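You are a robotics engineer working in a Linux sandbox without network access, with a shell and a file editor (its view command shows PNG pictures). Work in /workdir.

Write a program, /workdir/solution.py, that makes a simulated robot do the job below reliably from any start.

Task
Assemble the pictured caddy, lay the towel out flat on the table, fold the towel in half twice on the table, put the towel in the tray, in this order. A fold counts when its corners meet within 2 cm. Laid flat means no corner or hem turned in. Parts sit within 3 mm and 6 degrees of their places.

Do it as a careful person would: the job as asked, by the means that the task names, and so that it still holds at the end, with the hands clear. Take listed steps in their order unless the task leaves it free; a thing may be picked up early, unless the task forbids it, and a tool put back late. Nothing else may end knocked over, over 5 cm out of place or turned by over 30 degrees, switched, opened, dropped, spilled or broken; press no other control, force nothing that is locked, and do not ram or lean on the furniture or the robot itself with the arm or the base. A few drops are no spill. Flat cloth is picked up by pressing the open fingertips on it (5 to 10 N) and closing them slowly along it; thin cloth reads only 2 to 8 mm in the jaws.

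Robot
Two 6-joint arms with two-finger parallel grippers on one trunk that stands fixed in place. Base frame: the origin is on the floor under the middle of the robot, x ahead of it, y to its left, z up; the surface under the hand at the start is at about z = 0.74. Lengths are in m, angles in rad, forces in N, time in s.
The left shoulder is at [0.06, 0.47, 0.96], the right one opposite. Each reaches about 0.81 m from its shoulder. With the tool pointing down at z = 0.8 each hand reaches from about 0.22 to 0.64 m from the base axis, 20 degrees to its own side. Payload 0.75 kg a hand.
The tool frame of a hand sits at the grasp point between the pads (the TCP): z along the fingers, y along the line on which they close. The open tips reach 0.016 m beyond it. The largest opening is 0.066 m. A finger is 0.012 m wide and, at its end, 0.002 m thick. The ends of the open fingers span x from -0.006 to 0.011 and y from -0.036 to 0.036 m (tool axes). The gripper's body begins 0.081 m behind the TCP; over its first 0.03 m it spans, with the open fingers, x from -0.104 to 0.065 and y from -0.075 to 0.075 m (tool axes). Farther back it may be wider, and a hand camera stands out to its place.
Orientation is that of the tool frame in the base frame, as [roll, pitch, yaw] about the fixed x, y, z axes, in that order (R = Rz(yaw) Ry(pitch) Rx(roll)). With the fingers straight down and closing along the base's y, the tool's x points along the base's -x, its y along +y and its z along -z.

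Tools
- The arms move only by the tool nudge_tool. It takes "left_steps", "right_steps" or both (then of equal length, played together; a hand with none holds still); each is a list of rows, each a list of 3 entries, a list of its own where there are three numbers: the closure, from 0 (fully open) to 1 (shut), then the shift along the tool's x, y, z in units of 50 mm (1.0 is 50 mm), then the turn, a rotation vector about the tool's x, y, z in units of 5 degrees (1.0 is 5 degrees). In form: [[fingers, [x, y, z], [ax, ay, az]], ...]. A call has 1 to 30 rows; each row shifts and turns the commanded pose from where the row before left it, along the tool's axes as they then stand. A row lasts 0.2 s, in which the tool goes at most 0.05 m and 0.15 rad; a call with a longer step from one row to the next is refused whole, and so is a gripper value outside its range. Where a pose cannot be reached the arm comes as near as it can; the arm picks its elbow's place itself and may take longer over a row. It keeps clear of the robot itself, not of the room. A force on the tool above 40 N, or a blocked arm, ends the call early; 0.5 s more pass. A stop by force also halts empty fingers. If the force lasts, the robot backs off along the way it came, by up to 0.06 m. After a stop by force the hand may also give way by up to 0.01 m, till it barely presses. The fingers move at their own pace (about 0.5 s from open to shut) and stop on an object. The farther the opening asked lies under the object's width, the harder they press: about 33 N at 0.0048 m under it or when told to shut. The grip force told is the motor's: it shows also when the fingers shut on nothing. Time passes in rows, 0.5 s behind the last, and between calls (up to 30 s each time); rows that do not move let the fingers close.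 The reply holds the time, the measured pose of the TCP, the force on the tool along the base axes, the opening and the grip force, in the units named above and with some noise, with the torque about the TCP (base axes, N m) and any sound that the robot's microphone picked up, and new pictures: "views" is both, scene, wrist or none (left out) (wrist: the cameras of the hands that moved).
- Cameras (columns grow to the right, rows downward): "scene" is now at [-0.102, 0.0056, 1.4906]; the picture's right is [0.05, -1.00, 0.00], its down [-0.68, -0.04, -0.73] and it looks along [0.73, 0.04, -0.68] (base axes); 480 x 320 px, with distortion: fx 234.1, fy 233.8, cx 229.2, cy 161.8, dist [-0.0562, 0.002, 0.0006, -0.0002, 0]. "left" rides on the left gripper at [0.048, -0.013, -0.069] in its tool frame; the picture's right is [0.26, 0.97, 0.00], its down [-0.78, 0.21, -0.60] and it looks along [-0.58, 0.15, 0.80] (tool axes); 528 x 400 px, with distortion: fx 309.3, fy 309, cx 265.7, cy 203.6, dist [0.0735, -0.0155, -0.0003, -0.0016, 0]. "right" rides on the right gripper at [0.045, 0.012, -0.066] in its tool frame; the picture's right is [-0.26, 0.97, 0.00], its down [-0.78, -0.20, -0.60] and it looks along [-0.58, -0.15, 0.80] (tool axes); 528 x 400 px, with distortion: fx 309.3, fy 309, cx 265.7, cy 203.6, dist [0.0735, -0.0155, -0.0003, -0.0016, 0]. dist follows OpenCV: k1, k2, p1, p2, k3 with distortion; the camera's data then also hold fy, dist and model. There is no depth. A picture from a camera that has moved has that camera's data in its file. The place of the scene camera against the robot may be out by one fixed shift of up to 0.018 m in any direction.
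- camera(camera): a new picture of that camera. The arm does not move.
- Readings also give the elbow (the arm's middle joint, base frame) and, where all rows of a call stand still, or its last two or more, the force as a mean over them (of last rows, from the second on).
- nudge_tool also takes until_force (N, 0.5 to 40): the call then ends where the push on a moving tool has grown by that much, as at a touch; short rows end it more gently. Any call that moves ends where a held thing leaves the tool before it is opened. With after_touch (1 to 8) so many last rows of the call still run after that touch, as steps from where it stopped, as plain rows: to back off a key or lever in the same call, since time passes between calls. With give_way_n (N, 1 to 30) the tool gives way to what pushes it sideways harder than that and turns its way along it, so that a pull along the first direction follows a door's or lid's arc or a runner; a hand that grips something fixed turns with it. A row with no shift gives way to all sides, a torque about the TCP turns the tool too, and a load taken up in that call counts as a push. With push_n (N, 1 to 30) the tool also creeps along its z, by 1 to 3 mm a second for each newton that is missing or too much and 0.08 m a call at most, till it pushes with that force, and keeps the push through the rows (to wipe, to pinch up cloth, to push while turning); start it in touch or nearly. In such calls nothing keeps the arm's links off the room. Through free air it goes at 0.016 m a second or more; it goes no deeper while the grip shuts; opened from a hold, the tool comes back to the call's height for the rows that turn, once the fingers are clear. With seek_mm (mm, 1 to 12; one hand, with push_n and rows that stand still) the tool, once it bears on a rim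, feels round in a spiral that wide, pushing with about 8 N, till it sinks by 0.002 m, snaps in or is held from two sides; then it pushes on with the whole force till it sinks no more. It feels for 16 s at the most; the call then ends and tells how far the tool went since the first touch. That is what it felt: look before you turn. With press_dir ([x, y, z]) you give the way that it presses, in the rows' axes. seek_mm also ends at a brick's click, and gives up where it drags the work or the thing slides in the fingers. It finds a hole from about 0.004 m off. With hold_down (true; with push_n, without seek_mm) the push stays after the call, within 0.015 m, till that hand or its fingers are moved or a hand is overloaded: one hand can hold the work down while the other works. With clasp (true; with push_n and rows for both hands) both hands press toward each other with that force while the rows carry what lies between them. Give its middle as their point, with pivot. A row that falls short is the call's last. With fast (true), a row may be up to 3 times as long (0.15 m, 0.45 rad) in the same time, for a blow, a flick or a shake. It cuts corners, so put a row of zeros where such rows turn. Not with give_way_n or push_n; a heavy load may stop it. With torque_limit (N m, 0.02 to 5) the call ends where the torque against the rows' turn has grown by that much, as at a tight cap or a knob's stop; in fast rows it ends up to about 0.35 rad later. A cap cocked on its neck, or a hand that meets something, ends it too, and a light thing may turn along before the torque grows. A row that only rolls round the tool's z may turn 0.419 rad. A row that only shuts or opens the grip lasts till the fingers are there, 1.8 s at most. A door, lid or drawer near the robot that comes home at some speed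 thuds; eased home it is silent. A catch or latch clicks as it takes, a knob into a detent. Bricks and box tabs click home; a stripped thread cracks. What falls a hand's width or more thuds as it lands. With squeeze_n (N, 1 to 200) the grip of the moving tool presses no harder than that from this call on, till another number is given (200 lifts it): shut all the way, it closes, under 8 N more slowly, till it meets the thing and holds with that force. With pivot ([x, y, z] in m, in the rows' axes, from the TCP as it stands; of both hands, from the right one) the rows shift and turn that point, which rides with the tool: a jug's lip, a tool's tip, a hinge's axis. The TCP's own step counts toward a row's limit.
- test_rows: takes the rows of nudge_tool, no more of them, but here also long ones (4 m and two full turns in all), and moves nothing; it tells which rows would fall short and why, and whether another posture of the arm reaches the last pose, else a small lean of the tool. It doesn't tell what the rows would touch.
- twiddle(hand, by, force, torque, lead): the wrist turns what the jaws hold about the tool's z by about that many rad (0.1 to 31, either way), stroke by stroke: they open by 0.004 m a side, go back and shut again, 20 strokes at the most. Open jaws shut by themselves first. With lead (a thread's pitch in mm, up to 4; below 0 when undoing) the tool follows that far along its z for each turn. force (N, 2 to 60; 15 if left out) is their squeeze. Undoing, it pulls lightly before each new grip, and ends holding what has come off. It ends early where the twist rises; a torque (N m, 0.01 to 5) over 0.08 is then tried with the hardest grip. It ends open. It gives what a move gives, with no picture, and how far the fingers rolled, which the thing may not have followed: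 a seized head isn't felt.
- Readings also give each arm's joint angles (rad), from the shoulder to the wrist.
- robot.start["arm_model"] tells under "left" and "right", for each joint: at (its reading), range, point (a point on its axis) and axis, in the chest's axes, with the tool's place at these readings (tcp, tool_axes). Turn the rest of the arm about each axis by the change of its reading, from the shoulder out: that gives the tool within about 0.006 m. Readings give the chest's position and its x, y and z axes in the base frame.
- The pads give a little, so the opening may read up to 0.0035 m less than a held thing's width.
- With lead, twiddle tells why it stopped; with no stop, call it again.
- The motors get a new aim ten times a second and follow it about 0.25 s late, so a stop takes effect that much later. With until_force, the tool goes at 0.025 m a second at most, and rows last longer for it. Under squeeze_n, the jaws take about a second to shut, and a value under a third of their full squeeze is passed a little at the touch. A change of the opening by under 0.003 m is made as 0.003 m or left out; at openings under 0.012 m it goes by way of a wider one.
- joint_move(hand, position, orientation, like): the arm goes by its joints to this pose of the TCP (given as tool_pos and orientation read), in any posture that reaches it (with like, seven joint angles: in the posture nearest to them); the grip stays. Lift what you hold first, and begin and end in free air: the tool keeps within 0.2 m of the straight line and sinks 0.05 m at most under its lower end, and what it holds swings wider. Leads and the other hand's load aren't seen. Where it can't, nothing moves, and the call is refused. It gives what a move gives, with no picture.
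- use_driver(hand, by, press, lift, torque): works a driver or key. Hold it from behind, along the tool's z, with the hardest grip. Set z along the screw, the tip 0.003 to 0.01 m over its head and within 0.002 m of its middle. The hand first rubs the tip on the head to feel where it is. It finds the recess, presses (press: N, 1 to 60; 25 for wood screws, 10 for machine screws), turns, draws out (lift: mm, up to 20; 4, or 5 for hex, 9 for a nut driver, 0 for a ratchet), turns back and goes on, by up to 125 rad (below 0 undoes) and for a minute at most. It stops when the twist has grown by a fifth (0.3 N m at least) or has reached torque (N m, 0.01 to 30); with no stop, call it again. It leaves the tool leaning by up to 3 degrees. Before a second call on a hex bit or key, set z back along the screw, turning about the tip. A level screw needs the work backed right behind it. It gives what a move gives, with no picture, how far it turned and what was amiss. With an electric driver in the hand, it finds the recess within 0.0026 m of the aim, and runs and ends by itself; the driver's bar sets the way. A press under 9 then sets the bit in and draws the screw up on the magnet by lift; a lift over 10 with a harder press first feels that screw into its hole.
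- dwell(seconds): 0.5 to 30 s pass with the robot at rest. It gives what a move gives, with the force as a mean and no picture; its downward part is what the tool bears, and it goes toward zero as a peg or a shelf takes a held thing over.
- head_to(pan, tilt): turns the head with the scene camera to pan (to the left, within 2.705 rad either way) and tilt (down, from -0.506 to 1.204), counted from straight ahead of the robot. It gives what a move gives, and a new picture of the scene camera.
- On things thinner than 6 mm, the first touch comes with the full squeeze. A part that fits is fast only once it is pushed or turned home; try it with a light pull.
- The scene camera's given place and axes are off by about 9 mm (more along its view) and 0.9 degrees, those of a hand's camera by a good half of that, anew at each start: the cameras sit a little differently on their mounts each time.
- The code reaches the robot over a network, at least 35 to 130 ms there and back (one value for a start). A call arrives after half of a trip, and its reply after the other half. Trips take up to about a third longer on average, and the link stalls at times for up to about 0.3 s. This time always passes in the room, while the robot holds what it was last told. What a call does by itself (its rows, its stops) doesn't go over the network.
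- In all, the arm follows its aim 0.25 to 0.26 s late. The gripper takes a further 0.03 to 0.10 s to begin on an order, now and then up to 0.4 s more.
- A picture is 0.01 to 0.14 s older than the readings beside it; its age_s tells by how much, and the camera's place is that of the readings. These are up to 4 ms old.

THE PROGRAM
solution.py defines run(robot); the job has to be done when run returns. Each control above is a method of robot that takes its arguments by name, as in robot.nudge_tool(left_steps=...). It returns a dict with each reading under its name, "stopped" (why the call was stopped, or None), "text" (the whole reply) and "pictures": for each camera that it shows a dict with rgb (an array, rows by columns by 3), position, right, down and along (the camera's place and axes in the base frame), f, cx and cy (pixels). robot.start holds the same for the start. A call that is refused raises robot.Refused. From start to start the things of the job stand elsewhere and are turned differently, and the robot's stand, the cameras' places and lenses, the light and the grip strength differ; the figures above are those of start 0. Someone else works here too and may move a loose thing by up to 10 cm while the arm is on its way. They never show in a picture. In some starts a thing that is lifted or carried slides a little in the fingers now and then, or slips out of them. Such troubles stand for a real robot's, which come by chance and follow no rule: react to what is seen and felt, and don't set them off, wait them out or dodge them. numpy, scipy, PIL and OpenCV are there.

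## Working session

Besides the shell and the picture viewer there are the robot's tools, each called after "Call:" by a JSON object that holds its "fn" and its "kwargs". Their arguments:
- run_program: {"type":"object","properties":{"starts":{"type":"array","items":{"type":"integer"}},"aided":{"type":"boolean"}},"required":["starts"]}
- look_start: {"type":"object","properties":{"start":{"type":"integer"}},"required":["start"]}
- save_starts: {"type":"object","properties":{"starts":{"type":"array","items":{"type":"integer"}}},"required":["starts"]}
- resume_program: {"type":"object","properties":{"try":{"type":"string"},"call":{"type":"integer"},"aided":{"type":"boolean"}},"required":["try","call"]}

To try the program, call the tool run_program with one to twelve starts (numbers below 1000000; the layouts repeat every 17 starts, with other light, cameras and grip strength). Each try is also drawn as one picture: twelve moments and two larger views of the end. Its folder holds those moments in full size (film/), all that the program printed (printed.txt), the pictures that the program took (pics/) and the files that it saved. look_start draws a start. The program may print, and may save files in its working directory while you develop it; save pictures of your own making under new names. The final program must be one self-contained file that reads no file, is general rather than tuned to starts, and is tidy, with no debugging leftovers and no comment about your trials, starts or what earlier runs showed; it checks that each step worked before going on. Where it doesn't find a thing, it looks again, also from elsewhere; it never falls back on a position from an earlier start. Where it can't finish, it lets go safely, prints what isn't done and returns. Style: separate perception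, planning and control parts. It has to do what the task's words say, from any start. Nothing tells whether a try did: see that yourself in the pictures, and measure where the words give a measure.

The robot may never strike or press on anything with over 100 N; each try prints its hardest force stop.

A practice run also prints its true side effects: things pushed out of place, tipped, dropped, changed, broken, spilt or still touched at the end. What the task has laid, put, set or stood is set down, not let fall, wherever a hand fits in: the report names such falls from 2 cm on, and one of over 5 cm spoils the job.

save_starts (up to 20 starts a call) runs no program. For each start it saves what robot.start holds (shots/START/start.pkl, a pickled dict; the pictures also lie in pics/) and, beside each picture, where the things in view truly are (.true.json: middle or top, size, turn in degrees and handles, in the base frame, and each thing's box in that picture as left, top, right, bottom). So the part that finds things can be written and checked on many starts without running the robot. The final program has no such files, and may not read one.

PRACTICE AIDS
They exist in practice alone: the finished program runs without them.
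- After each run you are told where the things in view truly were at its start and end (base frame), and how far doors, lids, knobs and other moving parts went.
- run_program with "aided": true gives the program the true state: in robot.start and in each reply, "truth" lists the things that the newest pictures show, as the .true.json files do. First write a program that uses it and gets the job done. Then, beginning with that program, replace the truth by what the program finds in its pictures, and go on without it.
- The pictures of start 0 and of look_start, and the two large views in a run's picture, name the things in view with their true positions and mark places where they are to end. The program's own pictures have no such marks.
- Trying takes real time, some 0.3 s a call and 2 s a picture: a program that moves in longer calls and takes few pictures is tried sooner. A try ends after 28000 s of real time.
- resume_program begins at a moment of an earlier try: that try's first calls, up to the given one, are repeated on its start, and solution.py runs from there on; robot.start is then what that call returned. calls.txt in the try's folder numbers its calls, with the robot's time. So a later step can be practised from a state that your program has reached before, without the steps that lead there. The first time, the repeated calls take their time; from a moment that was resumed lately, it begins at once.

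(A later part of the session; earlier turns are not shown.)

```bash
cd /workdir && cat src/00_head.py src/10_geometry.py src/20_fit.py
```

```text
"""Assemble the sink caddy, lay the towel flat, fold it twice and put it in the tray.

The program has five parts: geometry, perception, planning, control and the task itself.
All poses are 4 x 4 matrices in the base frame; lengths are in m, angles in rad.
"""
import contextlib
import itertools

import cv2
import numpy as np
from scipy.ndimage import gaussian_filter1d, minimum_filter1d
from scipy.spatial.transform import Rotation

TABLE = 0.74        # height of the table top
FINGER_TIP = 0.016  # from the TCP to the ends of the fingers
OPENING = 0.066     # largest opening of a gripper
UP = np.array([0.0, 0.0, 1.0])


class Failure(Exception):
    """A step of the job did not work."""


class Stopped(Failure):
    """A move ended early."""
# ======================================================================================
# Geometry: poses and the kinematics of the arms
# ======================================================================================

def unit(vector):
    vector = np.asarray(vector, float)
    return vector / np.maximum(np.linalg.norm(vector, axis=-1, keepdims=True), 1e-12)


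def length(vector):
    return float(np.linalg.norm(vector))


def wrap(angle, period=2 * np.pi):
    return (angle + period / 2) % period - period / 2


def heading(angle):
    return np.array([np.cos(angle), np.sin(angle), 0.0])


def bearing(vector):
    return float(np.arctan2(vector[1], vector[0]))


def point(xy, z):
    return np.array([xy[0], xy[1], z], float)


def rot_y(angle):
    c, s = np.cos(angle), np.sin(angle)
    return np.array([[c, 0, s], [0, 1, 0], [-s, 0, c]])


def rot_z(angle):
    c, s = np.cos(angle), np.sin(angle)
    return np.array([[c, -s, 0], [s, c, 0], [0, 0, 1]])


def turn(vector):
    return cv2.Rodrigues(np.array(vector, float))[0]


def turn_vector(rotation):
    return cv2.Rodrigues(np.ascontiguousarray(rotation))[0].ravel()


def pose(rotation=np.eye(3), position=(0, 0, 0)):
    matrix = np.eye(4)
    matrix[:3, :3], matrix[:3, 3] = rotation, position
    return matrix


def small_pose(values):
    """The pose for a rotation vector followed by a shift."""
    return pose(turn(values[:3]), values[3:])


def inverse(frame):
    return pose(frame[:3, :3].T, -frame[:3, :3].T @ frame[:3, 3])


def apply(frame, points):
    return np.asarray(points, float) @ frame[:3, :3].T + frame[:3, 3]


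def shifted(frame, shift):
    return pose(frame[:3, :3], frame[:3, 3] + shift)


def separation(a, b):
    """Distance and angle between two poses."""
    return length(a[:3, 3] - b[:3, 3]), length(turn_vector(a[:3, :3].T @ b[:3, :3]))


def blend(a, b, share):
    rotation = a[:3, :3] @ turn(share * turn_vector(a[:3, :3].T @ b[:3, :3]))
    return pose(rotation, a[:3, 3] + share * (b[:3, 3] - a[:3, 3]))


def pointing_down(yaw, lean=0.0, toward=0.0):
    """Tool rotation with the fingers down, closing across the heading `yaw`; the fingers are
    then tipped by `lean` to point toward the heading `toward`."""
    return turn(lean * heading(toward - np.pi / 2)) @ rot_z(yaw) @ np.diag([-1.0, 1.0, -1.0])


UPPER_ARM = np.array([0.06, 0.0, 0.3])
FOREARM = 0.3
WRIST_TO_TCP = 0.1997
JOINT_LOW = np.array([-3.0, -1.78, 0.06, -2.95, -1.78, -2.98])
JOINT_HIGH = np.array([3.0, 1.19, 3.07, 2.95, 2.16, 2.98])
FULL_STRETCH = 0.602  # longest distance from shoulder to wrist that is used


def links(joints):
    """Rotations of the upper arm, forearm and tool; places of the elbow, wrist and TCP."""
    upper = rot_z(joints[0]) @ rot_y(joints[1])
    fore = upper @ rot_y(joints[2])
    tool = fore @ rot_z(joints[3]) @ rot_y(joints[4]) @ rot_z(joints[5])
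    elbow = upper @ UPPER_ARM
    wrist = elbow + FOREARM * fore[:, 2]
    return (upper, fore, tool), (elbow, wrist, wrist + WRIST_TO_TCP * tool[:, 2])


def forward(joints):
    """The tool's pose, seen from the shoulder."""
    rotations, places = links(joints)
    return pose(rotations[2], places[2])


def backward(tool, near=None, stretch=FULL_STRETCH):
    """Joint angles for a tool pose seen from the shoulder, or None if it is too far."""
    wrist = tool[:3, 3] - WRIST_TO_TCP * tool[:3, 2]
    span, upper = length(wrist), length(UPPER_ARM)
    if not 0.12 < span < stretch:
        return None
    waist, slope = bearing(wrist), np.arccos(wrist[2] / span)
    shoulder = (slope - np.arccos((upper**2 + span**2 - FOREARM**2) / (2 * upper * span))
                - np.arctan2(UPPER_ARM[0], UPPER_ARM[2]))
    fore = slope + np.arccos((FOREARM**2 + span**2 - upper**2) / (2 * FOREARM * span))
    m = (rot_z(waist) @ rot_y(fore)).T @ tool[:3, :3]
    joints = np.array([waist, shoulder, fore - shoulder, np.arctan2(m[1, 2], m[0, 2]),
                       np.arccos(np.clip(m[2, 2], -1, 1)), np.arctan2(m[2, 1], -m[2, 0])])
    if near is None:
        return joints
    flipped = joints * [1, 1, 1, 1, -1, 1] + [0, 0, 0, np.pi, 0, np.pi]
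    return near + min((wrap(q - near) for q in (joints, flipped)), key=length)


def joint_axes(joints):
    """Each joint's axis and a point on it, seen from the shoulder."""
    (upper, fore, tool), (elbow, wrist, _) = links(joints)
    axes = [UP, upper[:, 1], upper[:, 1], fore[:, 2], (fore @ rot_z(joints[3]))[:, 1], tool[:, 2]]
    return np.array(axes), np.array([np.zeros(3), np.zeros(3), elbow, wrist, wrist, wrist])


class Unknown:
    """Some numbers that are estimated from pictures, expected within `spread` of zero."""

    def __init__(self, *spread):
        self.spread = np.array(spread, float)
        self.value = np.zeros(len(spread))


class ArmModel:
    """Where an arm's tool and camera truly are for given readings of its joints."""

    def __init__(self, side):
        self.shoulder = pose(position=(0.06, 0.47 if side == "left" else -0.47, 0.96))
        self.offsets = Unknown(0.01, 0.04, 0.04, 0.08, 0.05, 0.05)
        self.stand = Unknown(0.02, 0.02, 0.02, 0.006, 0.006, 0.012)
        self.mount = Unknown(0.01, 0.01, 0.008, 0.006, 0.006, 0.012)
        self.unknowns = [self.offsets, self.stand, self.mount]

    def base(self):
        return self.shoulder @ small_pose(self.stand.value)

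    def tool(self, joints):
        return self.base() @ forward(joints + self.offsets.value)

    def solve(self, tool, near=None):
        """Joint readings that bring the tool to this pose, or None if there are none."""
        offsets = self.offsets.value
        joints = backward(inverse(self.base()) @ tool, None if near is None else near + offsets)
        if joints is None:
            return None
        joints = joints - offsets
        usable = ((joints > JOINT_LOW) & (joints < JOINT_HIGH)).all()
        return joints if usable and length(links(joints)[1][1]) < FULL_STRETCH else None
# ======================================================================================
# Perception: pictures, and fitting shapes of known size to their edges
# ======================================================================================

FINE = 4  # searches that reach no more pixels than this go by any edge, wider ones by colour
WOOD, WHITE = (0.0, 0.0), (-0.2, -0.27)  # colours, counted from that of the table top
TEAL, OLIVE, YELLOW = (-0.95, -0.18), (-0.27, 0.2), (-0.12, 0.11)


def tones(rgb):
    """Per pixel: two log colour ratios, which hardly change with the light, and log brightness."""
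    logs = np.log(rgb + 8)
    return np.dstack([logs[..., 0] - logs[..., 1], logs[..., 1] - logs[..., 2], logs.mean(2)])


def sample(image, pixels):
    pixels = np.asarray(pixels, np.float32)
    return cv2.remap(image, pixels[..., 0], pixels[..., 1], cv2.INTER_LINEAR,
                     borderMode=cv2.BORDER_REPLICATE)


def lookup(mask, pixels, outside=False):
    """The values of a mask at the pixels nearest to the given ones."""
    column, row = np.moveaxis(np.clip(np.round(pixels), -1, 9999).astype(int), -1, 0)
    inside = (column >= 0) & (row >= 0) & (column < mask.shape[1]) & (row < mask.shape[0])
    return np.where(inside, mask[row * inside, column * inside], outside)


def disc(radius):
    return cv2.getStructuringElement(cv2.MORPH_ELLIPSE, (2 * radius + 1, 2 * radius + 1))


def grown(mask, radius):
    return cv2.dilate(mask.astype(np.uint8), disc(radius)) > 0


def shrunk(mask, radius):
    return cv2.erode(mask.astype(np.uint8), disc(radius)) > 0


def fill_hull(image, pixels, value=1):
    hull = cv2.convexHull(np.round(np.clip(pixels, -4000, 4000)).astype(np.int32))
    cv2.fillConvexPoly(image, hull, value)


class Camera:
    """A camera's lens, its colour cast and the error of its mount."""

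    def __init__(self, picture, model=None, joints=None, width=None):
        self.model = model
        self.seat = stated_pose(picture)  # on the tool, or in the room for the scene camera
        self.mount = Unknown(0.02, 0.02, 0.02, 0.012, 0.012, 0.018)
        if model:
            self.seat, self.mount = inverse(model.tool(joints)) @ self.seat, model.mount
        self.focal = np.array([picture["f"], picture["fy"]])
        self.centre = np.array([picture["cx"], picture["cy"]])
        self.distortion = np.array(picture["dist"], float)
        self.wood = np.zeros(3, np.float32)
        self.wood = wood_tone(View(self, picture, joints, width))

    def pose(self):
        return self.seat @ small_pose(self.mount.value)

    def project(self, local):
        x, y = np.moveaxis(local[..., :2] / np.maximum(local[..., 2:], 1e-3), -1, 0)
        k1, k2, p1, p2, _ = self.distortion
        r2 = np.minimum(x * x + y * y, 2.5)
        gain = 1 + k1 * r2 + k2 * r2 * r2
        bent = [x * gain + 2 * p1 * x * y + p2 * (r2 + 2 * x * x),
                y * gain + 2 * p2 * x * y + p1 * (r2 + 2 * y * y)]
        return np.stack(bent, -1) * self.focal + self.centre

    def rays(self, pixels):
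        plain = (np.asarray(pixels, float).reshape(-1, 1, 2) - self.centre) / self.focal
        flat = cv2.undistortPoints(plain, np.eye(3), self.distortion).reshape(-1, 2)
        return unit(np.c_[flat, np.ones(len(flat))])


def stated_pose(picture):
    """The camera's pose as the robot reports it."""
    u, _, v = np.linalg.svd(np.column_stack([picture[k] for k in ("right", "down", "along")]))
    return pose(u @ v, picture["position"])


def finger_lines(camera_side, side):
    """The back, end and inner edge of one finger as its hand's camera sees them: three lines
    in the tool frame, with y counted from the pad."""
    if side == camera_side:
        corner, end, back = [9.8, 2.2, 13.4], [[9.8, 0.9, 13.4], [-0.3, 0.9, 13.9]], [0.193, 0.456, -1]
    else:
        corner, end, back = [8.9, 0.2, 15.3], [[8.9, -0.7, 15.3], [-1.4, -0.7, 15.1]], [0.221, 0.367, -1]
    corner, end, back, inner = np.array(corner), np.array(end), np.array(back), np.array([-0.345, 0.093, -1])
    return [np.array(line) * [1, side, 1] / 1000 for line in
            ([corner + 30 * back, corner + 2 * back], end, [end[1] + 2 * inner, end[1] + 35 * inner])]


class View:
    """One picture. Its pose follows the calibration of the camera that took it."""

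    def __init__(self, camera, picture, joints=None, width=None):
        self.camera, self.joints, self.width = camera, joints, width
        self.rgb = picture["rgb"]
        self.smooth = cv2.GaussianBlur(self.rgb.astype(np.float32), (0, 0), 0.8)
        self.tones = tones(self.smooth) - camera.wood
        if camera.wood.any():
            self.tones[(self.smooth[..., 0] > 248) & (self.smooth[..., 2] > 200), :2] = WHITE  # overexposed
        self.clear = self.unhidden()

    def tool(self):
        return np.eye(4) if self.joints is None else self.camera.model.tool(self.joints)

    def pose(self):
        return self.tool() @ self.camera.pose()

    def eye(self):
        return self.pose()[:3, 3]

    def project(self, points):
        """Pixels of points in the base frame; those behind the camera land far outside."""
        local = apply(inverse(self.pose()), points)
        return np.where(local[..., 2:] > 0.005, self.camera.project(local), -1e4)

    def rays(self, pixels):
        return self.camera.rays(pixels) @ self.pose()[:3, :3].T

    def on_level(self, pixels, z):
        rays, eye = self.rays(pixels), self.eye()
        return eye + rays * ((z - eye[2]) / np.minimum(rays[:, 2:], -1e-6))

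    def unhidden(self):
        """Mask of the pixels that show neither the black arms nor this hand's fingers."""
        value = cv2.GaussianBlur(self.rgb.max(2), (0, 0), 1.0)
        dark = (value < 0.27 * np.percentile(value, 90)) & (self.tones[..., 0] > -0.5)
        hidden = grown(shrunk(dark, 2 if self.joints is None else 5), 2 if self.joints is None else 5)
        hidden = hidden.astype(np.uint8)
        if self.joints is not None:
            for side in (1, -1):
                back, end, inner = finger_lines(np.sign(self.camera.seat[1, 3]), side)
                points = np.vstack([back, end, inner, 2 * back[0] - back[1], 2 * inner[1] - inner[0]])
                fill_hull(hidden, self.project(apply(self.tool(), points + [0, side * self.width / 2, 0])))
        hidden[[0, 1, -1]] = hidden[:, [0, -1]] = 1
        return ~grown(hidden, 2 if self.joints is None else 4)

    def likeness(self, colour, tolerance):
        """From 1 where a pixel has this colour to 0 where it is far from it."""
        offset = (self.tones[..., :2] - np.float32(colour)) / tolerance
        return np.exp(-0.5 * (offset**2).sum(2))


def wood_tone(view):
    """The colour of the table top in this picture: the commonest warm colour on it."""
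    grid = np.stack(np.meshgrid(np.arange(0.33, 0.75, 0.005), np.arange(-0.9, 0.36, 0.005), [TABLE]), -1)
    pixels = view.project(grid.reshape(-1, 3))
    colours = sample(view.tones, pixels[lookup(view.clear, pixels)][None])[0, :, :2]
    centre = np.median(colours[colours[:, 0] > np.percentile(colours[:, 0], 70)], 0)
    for _ in range(4):
        centre = colours[np.linalg.norm(colours - centre, axis=1) < 0.1].mean(0)
    return np.float32([*centre, 0])


class Shape:
    """A thing's form: convex solids that make its outline, and rims that show inside it."""

    def __init__(self, colour, solids, rims=()):
        self.colour, self.solids, self.rims = colour, solids, rims

    def foreign(self, colours):
        """How unlike this thing some colours are; a thing without a colour is black."""
        if self.colour is None:
            return np.maximum(colours[..., 2], 4.0)
        return np.linalg.norm(colours[..., :2] - self.colour, axis=-1)


class Body:
    """A shape at a pose, in the room or (held) in the frame of the tool that looks at it."""

    RESTING = (1e-5, 1e-5, 0.3, 0.03, 0.03, 1e-6)
    FREE = (0.15, 0.15, 0.3, 0.02, 0.02, 0.01)

    def __init__(self, shape, origin, spread=RESTING, held=False):
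        self.shape, self.origin, self.held = shape, origin, held
        self.error = Unknown(*spread)
        self.support = 0.0

    def pose(self, view=None):
        frame = self.origin @ small_pose(self.error.value)
        return view.tool() @ frame if self.held and view else frame

    def fixed(self):
        return Body(self.shape, self.pose(), (1e-6,) * 6)

    def may_show(self, view):
        """Mask of the pixels at which this body can be seen."""
        return view.clear

    @property
    def place(self):
        return self.pose()[:3, 3]

    @property
    def yaw(self):
        return bearing(self.pose()[:3, 0])


class Finger(Body):
    """One finger of a hand, as seen by that hand's camera."""

    def __init__(self, view, side):
        lines = [line[::-side] for line in finger_lines(np.sign(view.camera.seat[1, 3]), side)]
        super().__init__(Shape(None, [], lines), np.eye(4), (0.003,) * 3 + (0.0002,) * 3, held=True)
        self.camera, self.side = view.camera, side

    def pose(self, view=None):
        return super().pose(view) @ pose(position=(0, self.side * view.width / 2, 0))

    def may_show(self, view):
        return np.full(view.clear.shape, view.camera is self.camera)


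def spaced(line, pixels, spacing):
    """Evenly spaced points along a line in space whose vertices show at these pixels."""
    run = np.r_[0, np.cumsum(np.minimum(np.linalg.norm(np.diff(pixels, axis=0), axis=1), 900))]
    stations = np.arange(spacing / 2, run[-1] - 0.5, spacing)
    return tuple(np.stack([np.interp(stations + ahead, run, c) for c in line.T], -1) for ahead in (0, 0.5))


class Edges:
    """The edges of one body that a view should show, and where they are found in it."""

    def __init__(self, view, body, others, spacing):
        self.view, self.body = view, body
        frame = body.pose(view)
        to_camera = inverse(view.pose()) @ frame
        cover = np.zeros(view.clear.shape, np.uint8)
        for other in others:
            if other is not body and self.covers(other):
                for solid in other.shape.solids:
                    pixels = view.project(apply(other.pose(view), solid))
                    if (pixels > -1e4).all():
                        fill_hull(cover, pixels)
        free = body.may_show(view) & ~grown(cover, 3)
        own = np.zeros_like(cover)
        lines = [(line, False) for line in body.shape.rims]
        for solid in body.shape.solids:
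            local = apply(to_camera, solid)
            if (local[:, 2] > 0.005).all():
                fill_hull(own, view.camera.project(local))
                order = cv2.convexHull(np.float32(local[:, :2] / local[:, 2:]), returnPoints=False)[:, 0]
                lines.append((solid[np.r_[order, order[0]]], True))
        if not body.shape.solids:
            lines = [(line, True) for line in body.shape.rims]
        found = [(np.zeros((0, 3)), np.zeros((0, 2)), np.zeros((0, 2)), np.zeros(0, bool))]
        for line, outline in lines:
            points, ahead = spaced(line, view.project(apply(frame, line)), spacing)
            pixels = view.project(apply(frame, points))
            along = unit(view.project(apply(frame, ahead)) - pixels)
            normals = np.c_[along[:, 1], -along[:, 0]]
            at_outline = ~lookup(own > 0, pixels + 2 * normals) | (not outline) & ~lookup(own > 0, pixels - 2 * normals)
            keep = lookup(free, pixels) & (at_outline == outline)
            found.append((points[keep], pixels[keep], normals[keep], np.full(keep.sum(), outline)))
        self.points, self.pixels, self.normals, self.outline = map(np.concatenate, zip(*found))
        self.free = free

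    def covers(self, other):
        """Whether the other body is the one in front where the two overlap in the picture."""
        if not (other.shape.solids and self.body.shape.solids):
            return not self.body.held
        view, eye = self.view, self.view.eye()
        ranges = []
        for body in (other, self.body):
            points = apply(body.pose(view), np.vstack(body.shape.solids))
            ranges.append((points[:, 2].min(), points[:, 2].max(), length(points.mean(0) - eye)))
        (low, high, far), (own_low, own_high, own_far) = ranges
        if low > own_low + 0.003 or own_low > low + 0.003:
            return low > own_low or (high > own_high + 0.003 and far < own_far)
        return high > own_high + 0.01 or far < own_far

    def search(self, reach):
        """Moves each point to the best edge within `reach` pixels across it."""
        self.weights = np.zeros(len(self.points))
        if not len(self.points):
            return self
        steps = np.arange(-reach - 1.5, reach + 1.6, 0.5)
        across = self.pixels[:, None] + steps[:, None] * self.normals[:, None]
        along = self.normals[:, None, ::-1] * [1, -1]
        if reach > FINE:
            profile = sum(sample(self.view.tones, across + k * along) for k in (-1.5, 0, 1.5)) / 3
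            foreign = self.body.shape.foreign(profile)
            change = (foreign[:, 2:] - foreign[:, :-2]) * self.outline[:, None]
        else:
            profile = sum(sample(self.view.smooth, across + k * along) for k in (-1.5, 0, 1.5))
            slope = (profile[:, 2:] - profile[:, :-2]) / (profile.mean((1, 2), keepdims=True) + 40)
            grey = slope.mean(2, keepdims=True)
            change = np.linalg.norm(0.4 * grey + 1.2 * (slope - grey), axis=2)
        before, middle, after = change[:, :-2], change[:, 1:-1], change[:, 2:]
        steps, across = steps[2:-2], across[:, 2:-2]
        peaks = (middle > before) & (middle >= after) & (middle > 0.015) & lookup(self.free, across)
        merit = peaks * np.sqrt(np.clip(middle, 0, 0.15)) * np.exp(-0.8 * (steps / reach)**2)
        best = np.arange(len(merit)), merit.argmax(1)
        bend = np.minimum(before[best] - 2 * middle[best] + after[best], -1e-6)
        offset = steps[best[1]] + np.clip(0.25 * (before[best] - after[best]) / bend, -0.25, 0.25)
        self.pixels = self.pixels + offset[:, None] * self.normals
        self.weights = peaks[best] * np.clip(middle[best] / 0.06, 0, 1)
        return self

    def relative(self):
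        return inverse(self.view.pose()) @ self.body.pose(self.view)

    def residuals(self):
        seen = self.view.camera.project(apply(self.relative(), self.points))
        return ((seen - self.pixels) * self.normals).sum(1)

    def slopes(self, unknowns):
        """Derivatives of the residuals by the numbers in these unknowns."""
        camera, relative, step = self.view.camera, self.relative(), 1e-5
        local = apply(relative, self.points)
        seen = camera.project(local)
        pull = np.stack([((camera.project(local + step * axis) - seen) * self.normals).sum(1)
                         for axis in np.eye(3)], 1) / step
        back = inverse(relative)
        involved = [self.body.error, camera.mount] + (camera.model.unknowns if camera.model else [])
        twists = []
        for unknown in unknowns:
            for i in range(len(unknown.value)):
                motion = np.eye(4)
                if unknown in involved:
                    unknown.value[i] += step
                    motion = self.relative() @ back
                    unknown.value[i] -= step
                twists.append([motion[2, 1], motion[0, 2], motion[1, 0], *motion[:3, 3]])
        return np.c_[np.cross(local, pull), pull] @ np.array(twists).T / step


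def fit(views, bodies, reaches, others=(), calibrate=()):
    """Moves the bodies, and the unknowns in `calibrate`, till their edges lie on those in the
    views. Each body's `support` then tells the share of its edges that was found there."""
    unknowns = [body.error for body in bodies] + list(calibrate)
    spread = np.concatenate([unknown.spread for unknown in unknowns])
    everything = list(bodies) + list(others)
    for reach in reaches:
        spacing = 5 if reach <= 6 else 9
        matches = [Edges(view, body, everything, spacing).search(reach) for view in views for body in bodies]
        useful = [edges for edges in matches if edges.weights.any()]
        if not useful:
            break
        slopes = np.vstack([edges.slopes(unknowns) for edges in useful]) * spread
        weights = np.concatenate([edges.weights for edges in useful])
        residuals = np.concatenate([edges.residuals() for edges in useful])
        values = np.concatenate([unknown.value for unknown in unknowns]) / spread
        noise, change = max(reach / 4, 0.6), np.zeros(len(values))
        for scale in (2 * noise, 1.5 * noise, noise, noise):
            trust = weights / (1 + ((residuals + slopes @ change) / scale)**2) / (2 * noise)**2
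            change = -np.linalg.solve(slopes.T @ (slopes * trust[:, None]) + np.eye(len(values)),
                                      slopes.T @ (trust * residuals) + values)
        for unknown, part in zip(unknowns, np.split(change * spread, np.cumsum([len(u.value) for u in unknowns]))):
            unknown.value += part
    for body in bodies:
        own = [edges for edges in matches if edges.body is body and len(edges.points)]
        hits = [(np.abs(edges.residuals()) < 1.3) & (edges.weights > 0) for edges in own]
        hits = np.concatenate(hits + [np.zeros(5, bool)])
        body.support = float(hits.mean())
    return matches
```

```bash
cd /workdir && cat src/22_things.py src/24_cloth.py src/30_planning.py src/32_lane.py
```

```text
# ======================================================================================
# Perception: the rigid things
# ======================================================================================

def outline(half_x, half_y, z, radius=0.0, x=0.0):
    """A level, closed line: a rectangle with rounded corners, or a circle."""
    points = []
    for quarter, (sx, sy) in enumerate(((1, 1), (-1, 1), (-1, -1), (1, -1))):
        for angle in (quarter + np.linspace(0, 1, 9 if radius else 1)) * np.pi / 2:
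            points.append([x + sx * (half_x - radius), sy * (half_y - radius), z] + radius * heading(angle))
    return np.array(points + points[:1])


def circle(radius, z, x=0.0):
    return outline(radius, radius, z, radius, x)


def prism(half_x, half_y, low, high, radius=0.0, x=0.0):
    return np.vstack([outline(half_x, half_y, z, radius, x) for z in (low, high)])


def rounded_box(half_x, half_y, height, bevel, radius=None):
    """A box whose level edges are rounded by `bevel`, and its upright ones by `radius`."""
    rings = []
    for angle in np.linspace(0, np.pi / 2, 4):
        inset, rise = bevel * (1 - np.cos(angle)), bevel * (1 - np.sin(angle))
        rings.append(prism(half_x - inset, half_y - inset, rise, height - rise, (radius or bevel) - inset + 1e-5))
    return np.vstack(rings)


TRAY_SIZE, TRAY_FLOOR = np.array([0.31, 0.24, 0.029]), 0.004
TRAY = Shape(WHITE, [rounded_box(0.155, 0.12, TRAY_SIZE[2], 0.002, 0.02)])
BOARD_HEIGHT = 0.008
BOARD = Shape(YELLOW, [rounded_box(0.095, 0.09, 0.009, 0.0034, 0.008)])
CADDY_FLOOR, CADDY_TOP, WELL_X, RING_X = 0.0145, 0.0215, -0.0347, 0.0477
CADDY = Shape(WHITE,
              [rounded_box(0.0817, 0.038, CADDY_FLOOR, 0.0034), prism(0.0464, 0.035, CADDY_FLOOR, CADDY_TOP, x=WELL_X),
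               prism(0.031, 0.031, CADDY_FLOOR, CADDY_TOP, 0.031, RING_X)],
              [outline(0.0414, 0.03, CADDY_TOP, x=WELL_X), outline(0.0464, 0.035, CADDY_TOP, x=WELL_X),
               circle(0.0275, CADDY_TOP, RING_X), circle(0.031, CADDY_TOP, RING_X)])
CUP = Shape(TEAL, [prism(0.026, 0.026, 0, 0.05, 0.026)], [circle(0.026, 0.05), circle(0.023, 0.05)])
SOAP = Shape(OLIVE, [rounded_box(0.0337, 0.022, 0.024, 0.004)])
GRID = Shape(WHITE, [prism(0.039, 0.028, 0.0188, 0.0198)],
             [np.array([[x, -0.024, 0.0198], [x, 0.024, 0.0198]]) for x in np.arange(-0.033, 0.034, 0.006)])
TABLE_EDGE = Shape(WOOD, [], [np.linspace([0.0, 0.0, 0.0], [0.0, -1.0, 0.0], 40)])


class Chart:
    """A map of a part of the table, seen from straight above."""

    def __init__(self, low, high, cell):
        self.low, self.cell = np.array(low[:2], float), cell
        xs, ys = (np.arange(a, b, cell) for a, b in zip(low[:2], high[:2]))
        self.xy = np.stack(np.meshgrid(xs, ys, indexing="ij"), -1)
        self.shape = self.xy.shape[:2]

    def cells(self, points):
        """Column and row of points."""
        return ((np.asarray(points)[..., :2] - self.low) / self.cell)[..., ::-1]

    def places(self, cells):
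        return np.asarray(cells, float)[..., ::-1] * self.cell + self.low

    def pixels(self, view, z):
        return view.project(np.dstack([self.xy, np.full(self.shape, z)]))

    def merge(self, views, images, z, least=False):
        """The mean (or the least) of what the views' images show at height z, and how many
        views show it."""
        pixels = [self.pixels(view, z) for view in views]
        seen = np.array([lookup(view.clear, own) for view, own in zip(views, pixels)])
        values = np.array([sample(image.astype(np.float32), own) for image, own in zip(images, pixels)])
        count = np.float32(seen.sum(0))
        if least:
            return values.min(0, where=seen, initial=1e6) * (count > 0), count
        return (values * seen).sum(0) / np.maximum(count, 1), count

    def match(self, evidence, line, yaws, margin):
        """Where a footprint fits best, with evidence inside it and none in a margin round it.
        Returns the score (1 at best), the place and the yaw."""
        half = int((np.linalg.norm(line[:, :2], axis=1).max() + margin) / self.cell) + 2
        best = (-np.inf, None, None)
        for yaw in yaws:
            inside = np.zeros((2 * half + 1,) * 2, np.uint8)
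            fill_hull(inside, (line @ rot_z(yaw).T)[:, 1::-1] / self.cell + half)
            rim = grown(inside, round(margin / self.cell)) & (inside == 0)
            template = np.float32(inside / inside.sum() - rim / rim.sum()) / 2
            scores = cv2.filter2D(np.float32(evidence), -1, template, borderType=cv2.BORDER_CONSTANT)
            _, score, _, cell = cv2.minMaxLoc(scores)
            if score > best[0]:
                best = (score, self.places(cell), yaw)
        return best


def whiteness(view):
    """0 on the wood, 1 on white and grey things."""
    return np.clip(view.tones[..., :2] @ np.float32(WHITE) / np.dot(WHITE, WHITE), 0, 1)


def spot(views, chart, images, line, z, yaws, margin):
    """A first guess at a thing's place, from images that are 1 on it and 0 elsewhere."""
    share, count = chart.merge(views, images, z)
    return chart.match((2 * share - 1) * (count > 0), line, yaws, margin)


def spot_tray(views):
    chart = Chart((0.2, -0.7), (0.85, 0.35), 0.005)
    images = [view.likeness(WHITE, 0.11) > 0.5 for view in views]
    score, xy, yaw = spot(views, chart, images, outline(0.155, 0.12, 0), TABLE + 0.02,
                          np.radians(np.arange(-90, 90, 4)), 0.02)
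    return Body(TRAY, pose(rot_z(yaw), point(xy, TABLE))) if score > 0.4 else None


def spot_table_edges(views):
    """The near and the left edge of the table, as bodies whose x axis points off the table."""
    chart = Chart((0.1, -0.8), (0.75, 0.85), 0.004)
    share, count = chart.merge(views, [view.likeness(WOOD, 0.11) > 0.5 for view in views], TABLE)
    wood, seen = share > 0.5, count > 0
    near = np.argmin(np.cumsum(wood.sum(1) / np.maximum(seen.sum(1), 20) - 0.2))
    left = np.argmax(np.cumsum(wood[near:].sum(0) / np.maximum(seen[near:].sum(0), 20) - 0.2))
    x, y = chart.xy[near, left]
    spread = (1e-5, 1e-5, 0.03, 0.03, 1e-5, 1e-6)
    return (Body(TABLE_EDGE, pose(rot_z(np.pi), (x, y - 1.04, TABLE)), spread),
            Body(TABLE_EDGE, pose(rot_z(np.pi / 2), (x + 0.04, y, TABLE)), spread))
# ======================================================================================
# Perception: the towel
# ======================================================================================

CLOTH = TABLE + 0.002  # height of flat cloth
TOWEL_LENGTH, TOWEL_WIDTH = 0.468, 0.33


def clothness(view):
    """0 on the wood, 1 on the towel, whose red and white checks are both bluer than the wood."""
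    return np.clip(view.tones[..., 1] / WHITE[1], 0, 1)


def redness(view):
    """Above 0 on the towel's red checks."""
    return np.minimum(view.tones[..., 0] + 0.02, -0.13 - view.tones[..., 1])


def fit_line(points):
    """A point on the best line through the points, its direction and their scatter round it."""
    middle = points.mean(0)
    _, spread, axes = np.linalg.svd(points - middle, full_matrices=False)
    return middle, axes[0] * np.sign(axes[0] @ (points[-1] - points[0])), spread[1] / np.sqrt(len(points))


def crossing(first, second):
    """Where two lines, each a point and a direction, meet."""
    steps = np.linalg.lstsq(np.column_stack([first[1], -second[1]]), second[0] - first[0], rcond=None)[0]
    return first[0] + steps[0] * first[1]


class Tip:
    """A point of the towel's outline, with the heading from it into the cloth."""

    def __init__(self, contour, index, reach):
        sides = [contour[(index + way * np.arange(reach // 6, reach)) % len(contour)] for way in (1, -1)]
        lines = [fit_line(side) for side in sides]
        self.place = contour[index]
        self.bluntness = length(crossing(*lines) - self.place)
        if self.bluntness < 0.006:
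            self.place = crossing(*lines)
        self.inward = bearing(lines[0][1] + lines[1][1])
        self.angle = float(np.arccos(np.clip(lines[0][1] @ lines[1][1], -1, 1)))
        self.roughness = max(line[2] for line in lines)

    def inside(self, depth):
        return self.place + depth * heading(self.inward)[:2]


class Outline:
    """The towel's outline on a chart of the table, as far as the views show it."""

    STEP = 0.001  # distance between the points of the contour

    def __init__(self, views, chart, bare, z=CLOTH):
        """`bare` tells for places whether there is nothing but the table top under the towel."""
        share, count = chart.merge(views, [clothness(view) for view in views], z, least=True)
        self.red = chart.merge(views, [redness(view) for view in views], z)[0]
        self.chart, self.known = chart, (count > 0) & bare(chart.xy)
        red = grown(shrunk(self.red > 0, 1), round(0.04 / chart.cell))
        cloth = np.where(self.known, red, shrunk(red, round(0.036 / chart.cell))) & (share > 0.5)
        found, labels = cv2.connectedComponents(np.uint8(cloth))
        red_areas = np.bincount(labels[self.red > 0], minlength=found + 1)[1:] * chart.cell**2
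        if red_areas.max() < 0.0001:
            raise Failure("the towel is not in view")
        self.mask = labels == 1 + red_areas.argmax()
        border = max(cv2.findContours(np.uint8(self.mask), cv2.RETR_EXTERNAL, cv2.CHAIN_APPROX_NONE)[0], key=len)
        border = gaussian_filter1d(np.float32(chart.places(border[:, 0])), 1.0, axis=0, mode="wrap")
        self.area = cv2.contourArea(border)
        closed = np.vstack([border, border[:1]])
        run = np.r_[0, np.cumsum(np.linalg.norm(np.diff(closed, axis=0), axis=1))]
        self.contour = np.stack([np.interp(np.arange(0, run[-1], self.STEP), run, c) for c in closed.T], -1)
        self.sure = lookup(shrunk(np.pad(self.known, 1), 2)[1:-1, 1:-1], chart.cells(self.contour))

    def tip_at(self, index, reach=0.035):
        return Tip(self.contour, index, round(reach / self.STEP))

    def tips(self, reach=0.035, widest=2.2):
        """The points at which the outline turns outward through less than the angle `widest`."""
        count, steps = len(self.contour), round(reach / self.STEP)
        ahead, behind = (unit(np.roll(self.contour, way * steps * 2 // 3, 0) - self.contour) for way in (-1, 1))
        angles = np.arccos(np.clip((ahead * behind).sum(1), -1, 1))
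        convex = lookup(self.mask, self.chart.cells(self.contour + unit(ahead + behind) * reach / 4))
        angles[~convex] = np.pi
        sharpest = angles == minimum_filter1d(angles, steps, mode="wrap")
        sure = minimum_filter1d(self.sure, steps, mode="wrap")
        return [self.tip_at(i, reach) for i in range(count) if sharpest[i] and sure[i] and angles[i] < widest]

    def tip_toward(self, outward, near=None, within=0.06):
        """The point of the outline that lies farthest along a heading, of those near a place."""
        usable = np.ones(len(self.contour), bool)
        if near is not None:
            usable = self.sure & (np.linalg.norm(self.contour - near[:2], axis=1) < within)
        if not usable.any():
            raise Failure("the towel is not where it was seen")
        return self.tip_at(np.where(usable, self.contour @ heading(outward)[:2], -np.inf).argmax(), 0.04)

    def border(self, inner, inward):
        """Where the line through a place with the heading `inward` comes onto the cloth."""
        places = inner[:2] + np.arange(0.02, -0.07, -self.STEP / 2)[:, None] * heading(inward)[:2]
        covered = np.flatnonzero(lookup(self.mask, self.chart.cells(places)))
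        return places[covered[-1]] if len(covered) else inner[:2]

    def edge(self, middle, outward, half_length, within=0.035):
        """The straight edge that faces `outward` and passes near `middle`, fitted over
        `half_length` to either side."""
        ahead, across = heading(outward)[:2], heading(outward + np.pi / 2)[:2]
        offsets = self.contour - middle[:2]
        close, points = np.abs(offsets @ ahead) < within, []
        for station in np.arange(-half_length, half_length, 0.003):
            column = np.flatnonzero(close & (np.abs(offsets @ across - station) < 0.0015))
            if len(column) and self.sure[index := column[(offsets[column] @ ahead).argmax()]]:
                points.append(self.contour[index])
        if len(points) < 8:
            raise Failure("an edge of the towel is hidden")
        return fit_edge(np.array(points))

    def corner(self, near, outward, sideways):
        """Where the two edges that face these headings would meet if the corner lay quite flat."""
        first, second = heading(outward)[:2], heading(sideways)[:2]
        tip = self.tip_toward(bearing(first + second), near).place
        edges = self.edge(tip - 0.05 * second, outward, 0.03), self.edge(tip - 0.045 * first, sideways, 0.025)
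        corner = crossing(*edges)
        return corner if length(corner - tip) < 0.025 else tip

    def stripes(self, region, angle):
        """How clearly the checks in a region run along and across a heading."""
        inner = np.float32(shrunk(self.mask, 3))
        red = self.red - cv2.GaussianBlur(self.red * inner, (0, 0), 10) / (cv2.GaussianBlur(inner, (0, 0), 10) + 1e-3)
        region, energy = np.float32(region) * inner, 0.0
        for way in (angle, angle + np.pi / 2):
            kernel, step = np.zeros((35, 35), np.float32), np.round(17 * heading(way)[1::-1]).astype(int)
            cv2.line(kernel, 17 - step, 17 + step, 1)
            along, share = (cv2.filter2D(image, -1, kernel / kernel.sum()) for image in (red * region, region))
            energy += (along[share > 0.9]**2).sum() / ((share > 0.9).sum() + 1)
        return energy


def fit_edge(points):
    """The line through most of the points."""
    line = fit_line(points)
    for _ in range(3):
        distances = np.abs((points - line[0]) @ [line[1][1], -line[1][0]])
        line = fit_line(points[distances <= max(np.percentile(distances, 70), 0.002)])
    return line


class Sheet:
    """The towel seen as a quadrangle. Its corners are in the order near left, near right, far
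    right, far left; `flaw` is the farthest that the outline lies from the quadrangle's sides."""

    def __init__(self, outline):
        contour = outline.contour
        box = cv2.boxPoints(cv2.minAreaRect(np.float32(contour))).astype(float)
        box = np.array(sorted(box, key=lambda corner: (bearing(corner - box.mean(0)) - np.pi / 2) % (2 * np.pi)))
        sides = unit(np.roll(box, -1, 0) - box)
        self.tips = [outline.tip_toward(bearing(outward)) for outward in np.roll(sides, 1, 0) - sides]
        self.corners = np.array([tip.place for tip in self.tips])
        self.sides = np.linalg.norm(np.roll(self.corners, -1, 0) - self.corners, axis=1)
        self.yaw = bearing(self.corners[[0, 3]].mean(0) - self.corners[[1, 2]].mean(0)) - np.pi / 2
        polygon = np.float32(self.corners * 1000)
        self.flaw = max(abs(cv2.pointPolygonTest(polygon, tuple(p * 1000), True)) for p in contour[::4]) / 1000
        self.outline = outline


def uppermost_peak(outline, left, right):
    """Whether of two peaks of a towel that lies doubled along its diagonal the left one belongs
    to the upper layer: where the layers overlap, the checks then run along its hem."""
    way = np.sign(np.cos(left.inward))
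    hems = left.inward - way * left.angle / 2, right.inward + way * right.angle / 2
    notch = crossing((left.place, heading(hems[0])[:2]), (right.place, heading(hems[1])[:2]))
    offsets = outline.chart.xy - notch
    overlap = ((offsets @ heading(hems[0] + way * np.pi / 2)[:2] > 0) & (offsets @ heading(hems[1] - way * np.pi / 2)[:2] > 0)
               & (np.linalg.norm(offsets, axis=2) < 0.16))
    return outline.stripes(overlap, hems[0]) > outline.stripes(overlap, hems[1])
# ======================================================================================
# Planning: postures from which to look and to grasp
# ======================================================================================

def resting_posture(side):
    """Folded back over the arm's own stand, out of the scene camera's view of the work."""
    return np.array([0.45 if side == "left" else -0.6, -0.75, 1.85, 0.0, 1.75, 0.0])


def gaze(eye_in_tool, eye, target, roll):
    """A tool pose whose camera stands at `eye` and shows the target in the part of its picture
    that the fingers leave free. With roll 0 the fingers close across the base's x axis."""
    sight = unit(eye_in_tool[:3, :3] @ [0.0, -0.33, 1.0])
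    start = pointing_down(roll)
    wanted = unit(np.asarray(target) - eye)
    axis = np.cross(start @ sight, wanted)
    rotation = turn(unit(axis) * np.arctan2(length(axis), start @ sight @ wanted)) @ start
    return pose(rotation, eye - rotation @ eye_in_tool[:3, 3])


def comfortable(joints):
    """Whether a posture exists and keeps the wrist away from its singular and end positions."""
    return joints is not None and joints[4] > 0.3 and abs(joints[3]) < 1.5 and abs(joints[5]) < 2.7


def survey_postures(model, eye_in_tool, targets, low, high, count):
    """Postures, as different as can be, that look at the targets from within a box."""
    random = np.random.default_rng(0)
    found = []
    for attempt in range(1500):
        which = attempt % len(targets)
        eye = random.uniform(low, high)
        sight = targets[which] - eye
        tool = gaze(eye_in_tool, eye, targets[which], random.uniform(-2.4, 2.4))
        joints = model.solve(tool)
        steep = -sight[2] > 0.6 * length(sight)
        if comfortable(joints) and abs(joints[5]) < 1.7 and steep and tool[2, 2] < -0.5:
            found.append((which, joints))
    chosen = []
    for turn_number in range(count):
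        options = [q for which, q in found if which == turn_number % len(targets)] or [q for _, q in found]
        if not options:
            raise Failure("no posture from which to look")
        weights = np.array([1.5, 1.5, 1.5, 1.0, 1.0, 0.6])
        chosen.append(max(options, key=lambda q: min((length((q - c) * weights) for c in chosen), default=0)))
    return chosen


def shortest_tour(start, postures):
    """The postures in an order that always goes on to the nearest."""
    postures, tour = list(postures), [start]
    while postures:
        tour.append(postures.pop(int(np.argmin([length(q - tour[-1]) for q in postures]))))
    return tour[1:]


FINGER_ENDS = np.array([[-0.003, 0, FINGER_TIP], [0.009, 0, FINGER_TIP]])
HOUSING = np.array([[x, y, z] for x in (-0.104, 0.065) for y in (-0.075, 0.075) for z in (-0.081, -0.111)])


def fingertips(tool):
    """The place between the fingertips, at the height of their lowest end."""
    ends = apply(tool, FINGER_ENDS)
    return point(ends.mean(0), ends[:, 2].min())


def clears_tray(tool):
    return apply(tool, HOUSING)[:, 2].min() > TABLE + TRAY_SIZE[2] + 0.004


def stretch(joints):
    return length(links(joints)[1][1])


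def upright_yaw(tool):
    """The yaw that the tool has once its fingers are swung straight down."""
    axis = np.cross(tool[:3, 2], -UP)
    return bearing(-turn(unit(axis) * np.arctan2(length(axis), -tool[2, 2])) @ tool[:3, 0])


def pinch_pose(model, options, z=TABLE, tilt=0.0, like=None, least_lean=-0.75):
    """The easiest pose with the fingertips on the level z, for one of the options (cost, place,
    heading from the outer to the inner finger). `tilt` lowers the outer finger; the yaw stays
    within a quarter turn of `like`."""
    found = []
    for cost, place, axis in options:
        for yaw, lean in itertools.product((axis + np.pi / 2, axis - np.pi / 2), np.arange(least_lean, 0.91, 0.05)):
            if like is not None and abs(wrap(yaw - like)) > np.pi / 2:
                continue
            tool = standing(point(place, z), turn(-tilt * heading(axis + np.pi / 2)) @ pointing_down(yaw, lean, yaw))
            joints = model.solve(tool)
            if comfortable(joints) and comfortable(model.solve(shifted(tool, 0.04 * UP))) and clears_tray(tool):
                found.append((cost + abs(lean) + 0.15 * abs(joints[5]) + 12 * max(0, stretch(joints) - 0.57), tool))
    if not found:
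        raise Failure("a place on the towel is out of reach")
    return min(found, key=lambda entry: entry[0])[1]


def standing(place, rotation):
    """The tool pose that has the fingertips at a place."""
    return pose(rotation, place - fingertips(pose(rotation)))


def backed_off(model, tool, distance):
    """A posture from which the hand's camera sees the place of the fingertips of a pose."""
    for back in (distance, 0.75 * distance, 0.5 * distance):
        joints = model.solve(tool @ pose(position=(back / 6, 0, -back)))
        if comfortable(joints):
            return joints
    return model.solve(shifted(tool, 0.04 * UP))


def swerves(axis, widest):
    """Headings round a wanted one, each with a cost that grows with its distance from it."""
    return [(2 * abs(swerve), axis + swerve) for swerve in widest * np.linspace(-1, 1, 9)]


def reaching(model, place, rotation, near=None, relaxed=0.585):
    """A posture with the fingertips at a place, for which the tool leans outward from the given
    rotation no more than it takes to keep the wrist within `relaxed` of the shoulder. Near the
    table the hand also turns its slim side down."""
    outward, posture = bearing(place - model.shoulder[:3, 3]), None
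    spare = np.clip(wrap(outward - upright_yaw(pose(rotation))), -0.6, 0.6)
    for lean in np.arange(0, 1.9, 0.02):
        tools = (standing(place, turn(lean * heading(outward - np.pi / 2)) @ rot_z(share * spare) @ rotation)
                 for share in np.linspace(0, 1, 7))
        tool = next(filter(clears_tray, tools), None)
        joints = None if tool is None else model.solve(tool, near)
        if joints is not None and joints[4] > 0.2:
            posture = joints
            if stretch(joints) < relaxed:
                break
    return posture
# ======================================================================================
# Planning: where on the table the towel is worked on
# ======================================================================================

class Lane:
    """The free table left of the tray. Its frame lies on the table's near edge and on the lane's
    right border; places in it are given as (ahead, across, height)."""

    def __init__(self, near_edge, left_edge, tray):
        corner = crossing((near_edge.place[:2], near_edge.pose()[:2, 1]), (left_edge.place[:2], left_edge.pose()[:2, 1]))
        table = pose(rot_z(near_edge.yaw - np.pi), point(corner, TABLE))
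        free = -apply(inverse(table) @ tray.pose(), TRAY.solids[0])[:, 1].max()
        self.width = min(free - 0.03, max(0.49, corner[1] - 0.02))
        self.frame = table @ pose(position=(0, -self.width, 0))
        self.yaw = bearing(self.frame[:3, 0])
        self.chart = Chart((corner[0] - 0.04, corner[1] - 0.95), (corner[0] + 0.7, corner[1] + 0.04), 0.002)

    def at(self, ahead, across, height=0.0):
        return apply(self.frame, [ahead, across, height])

    def local(self, place):
        return apply(inverse(self.frame), point(place, TABLE))[:2]
```

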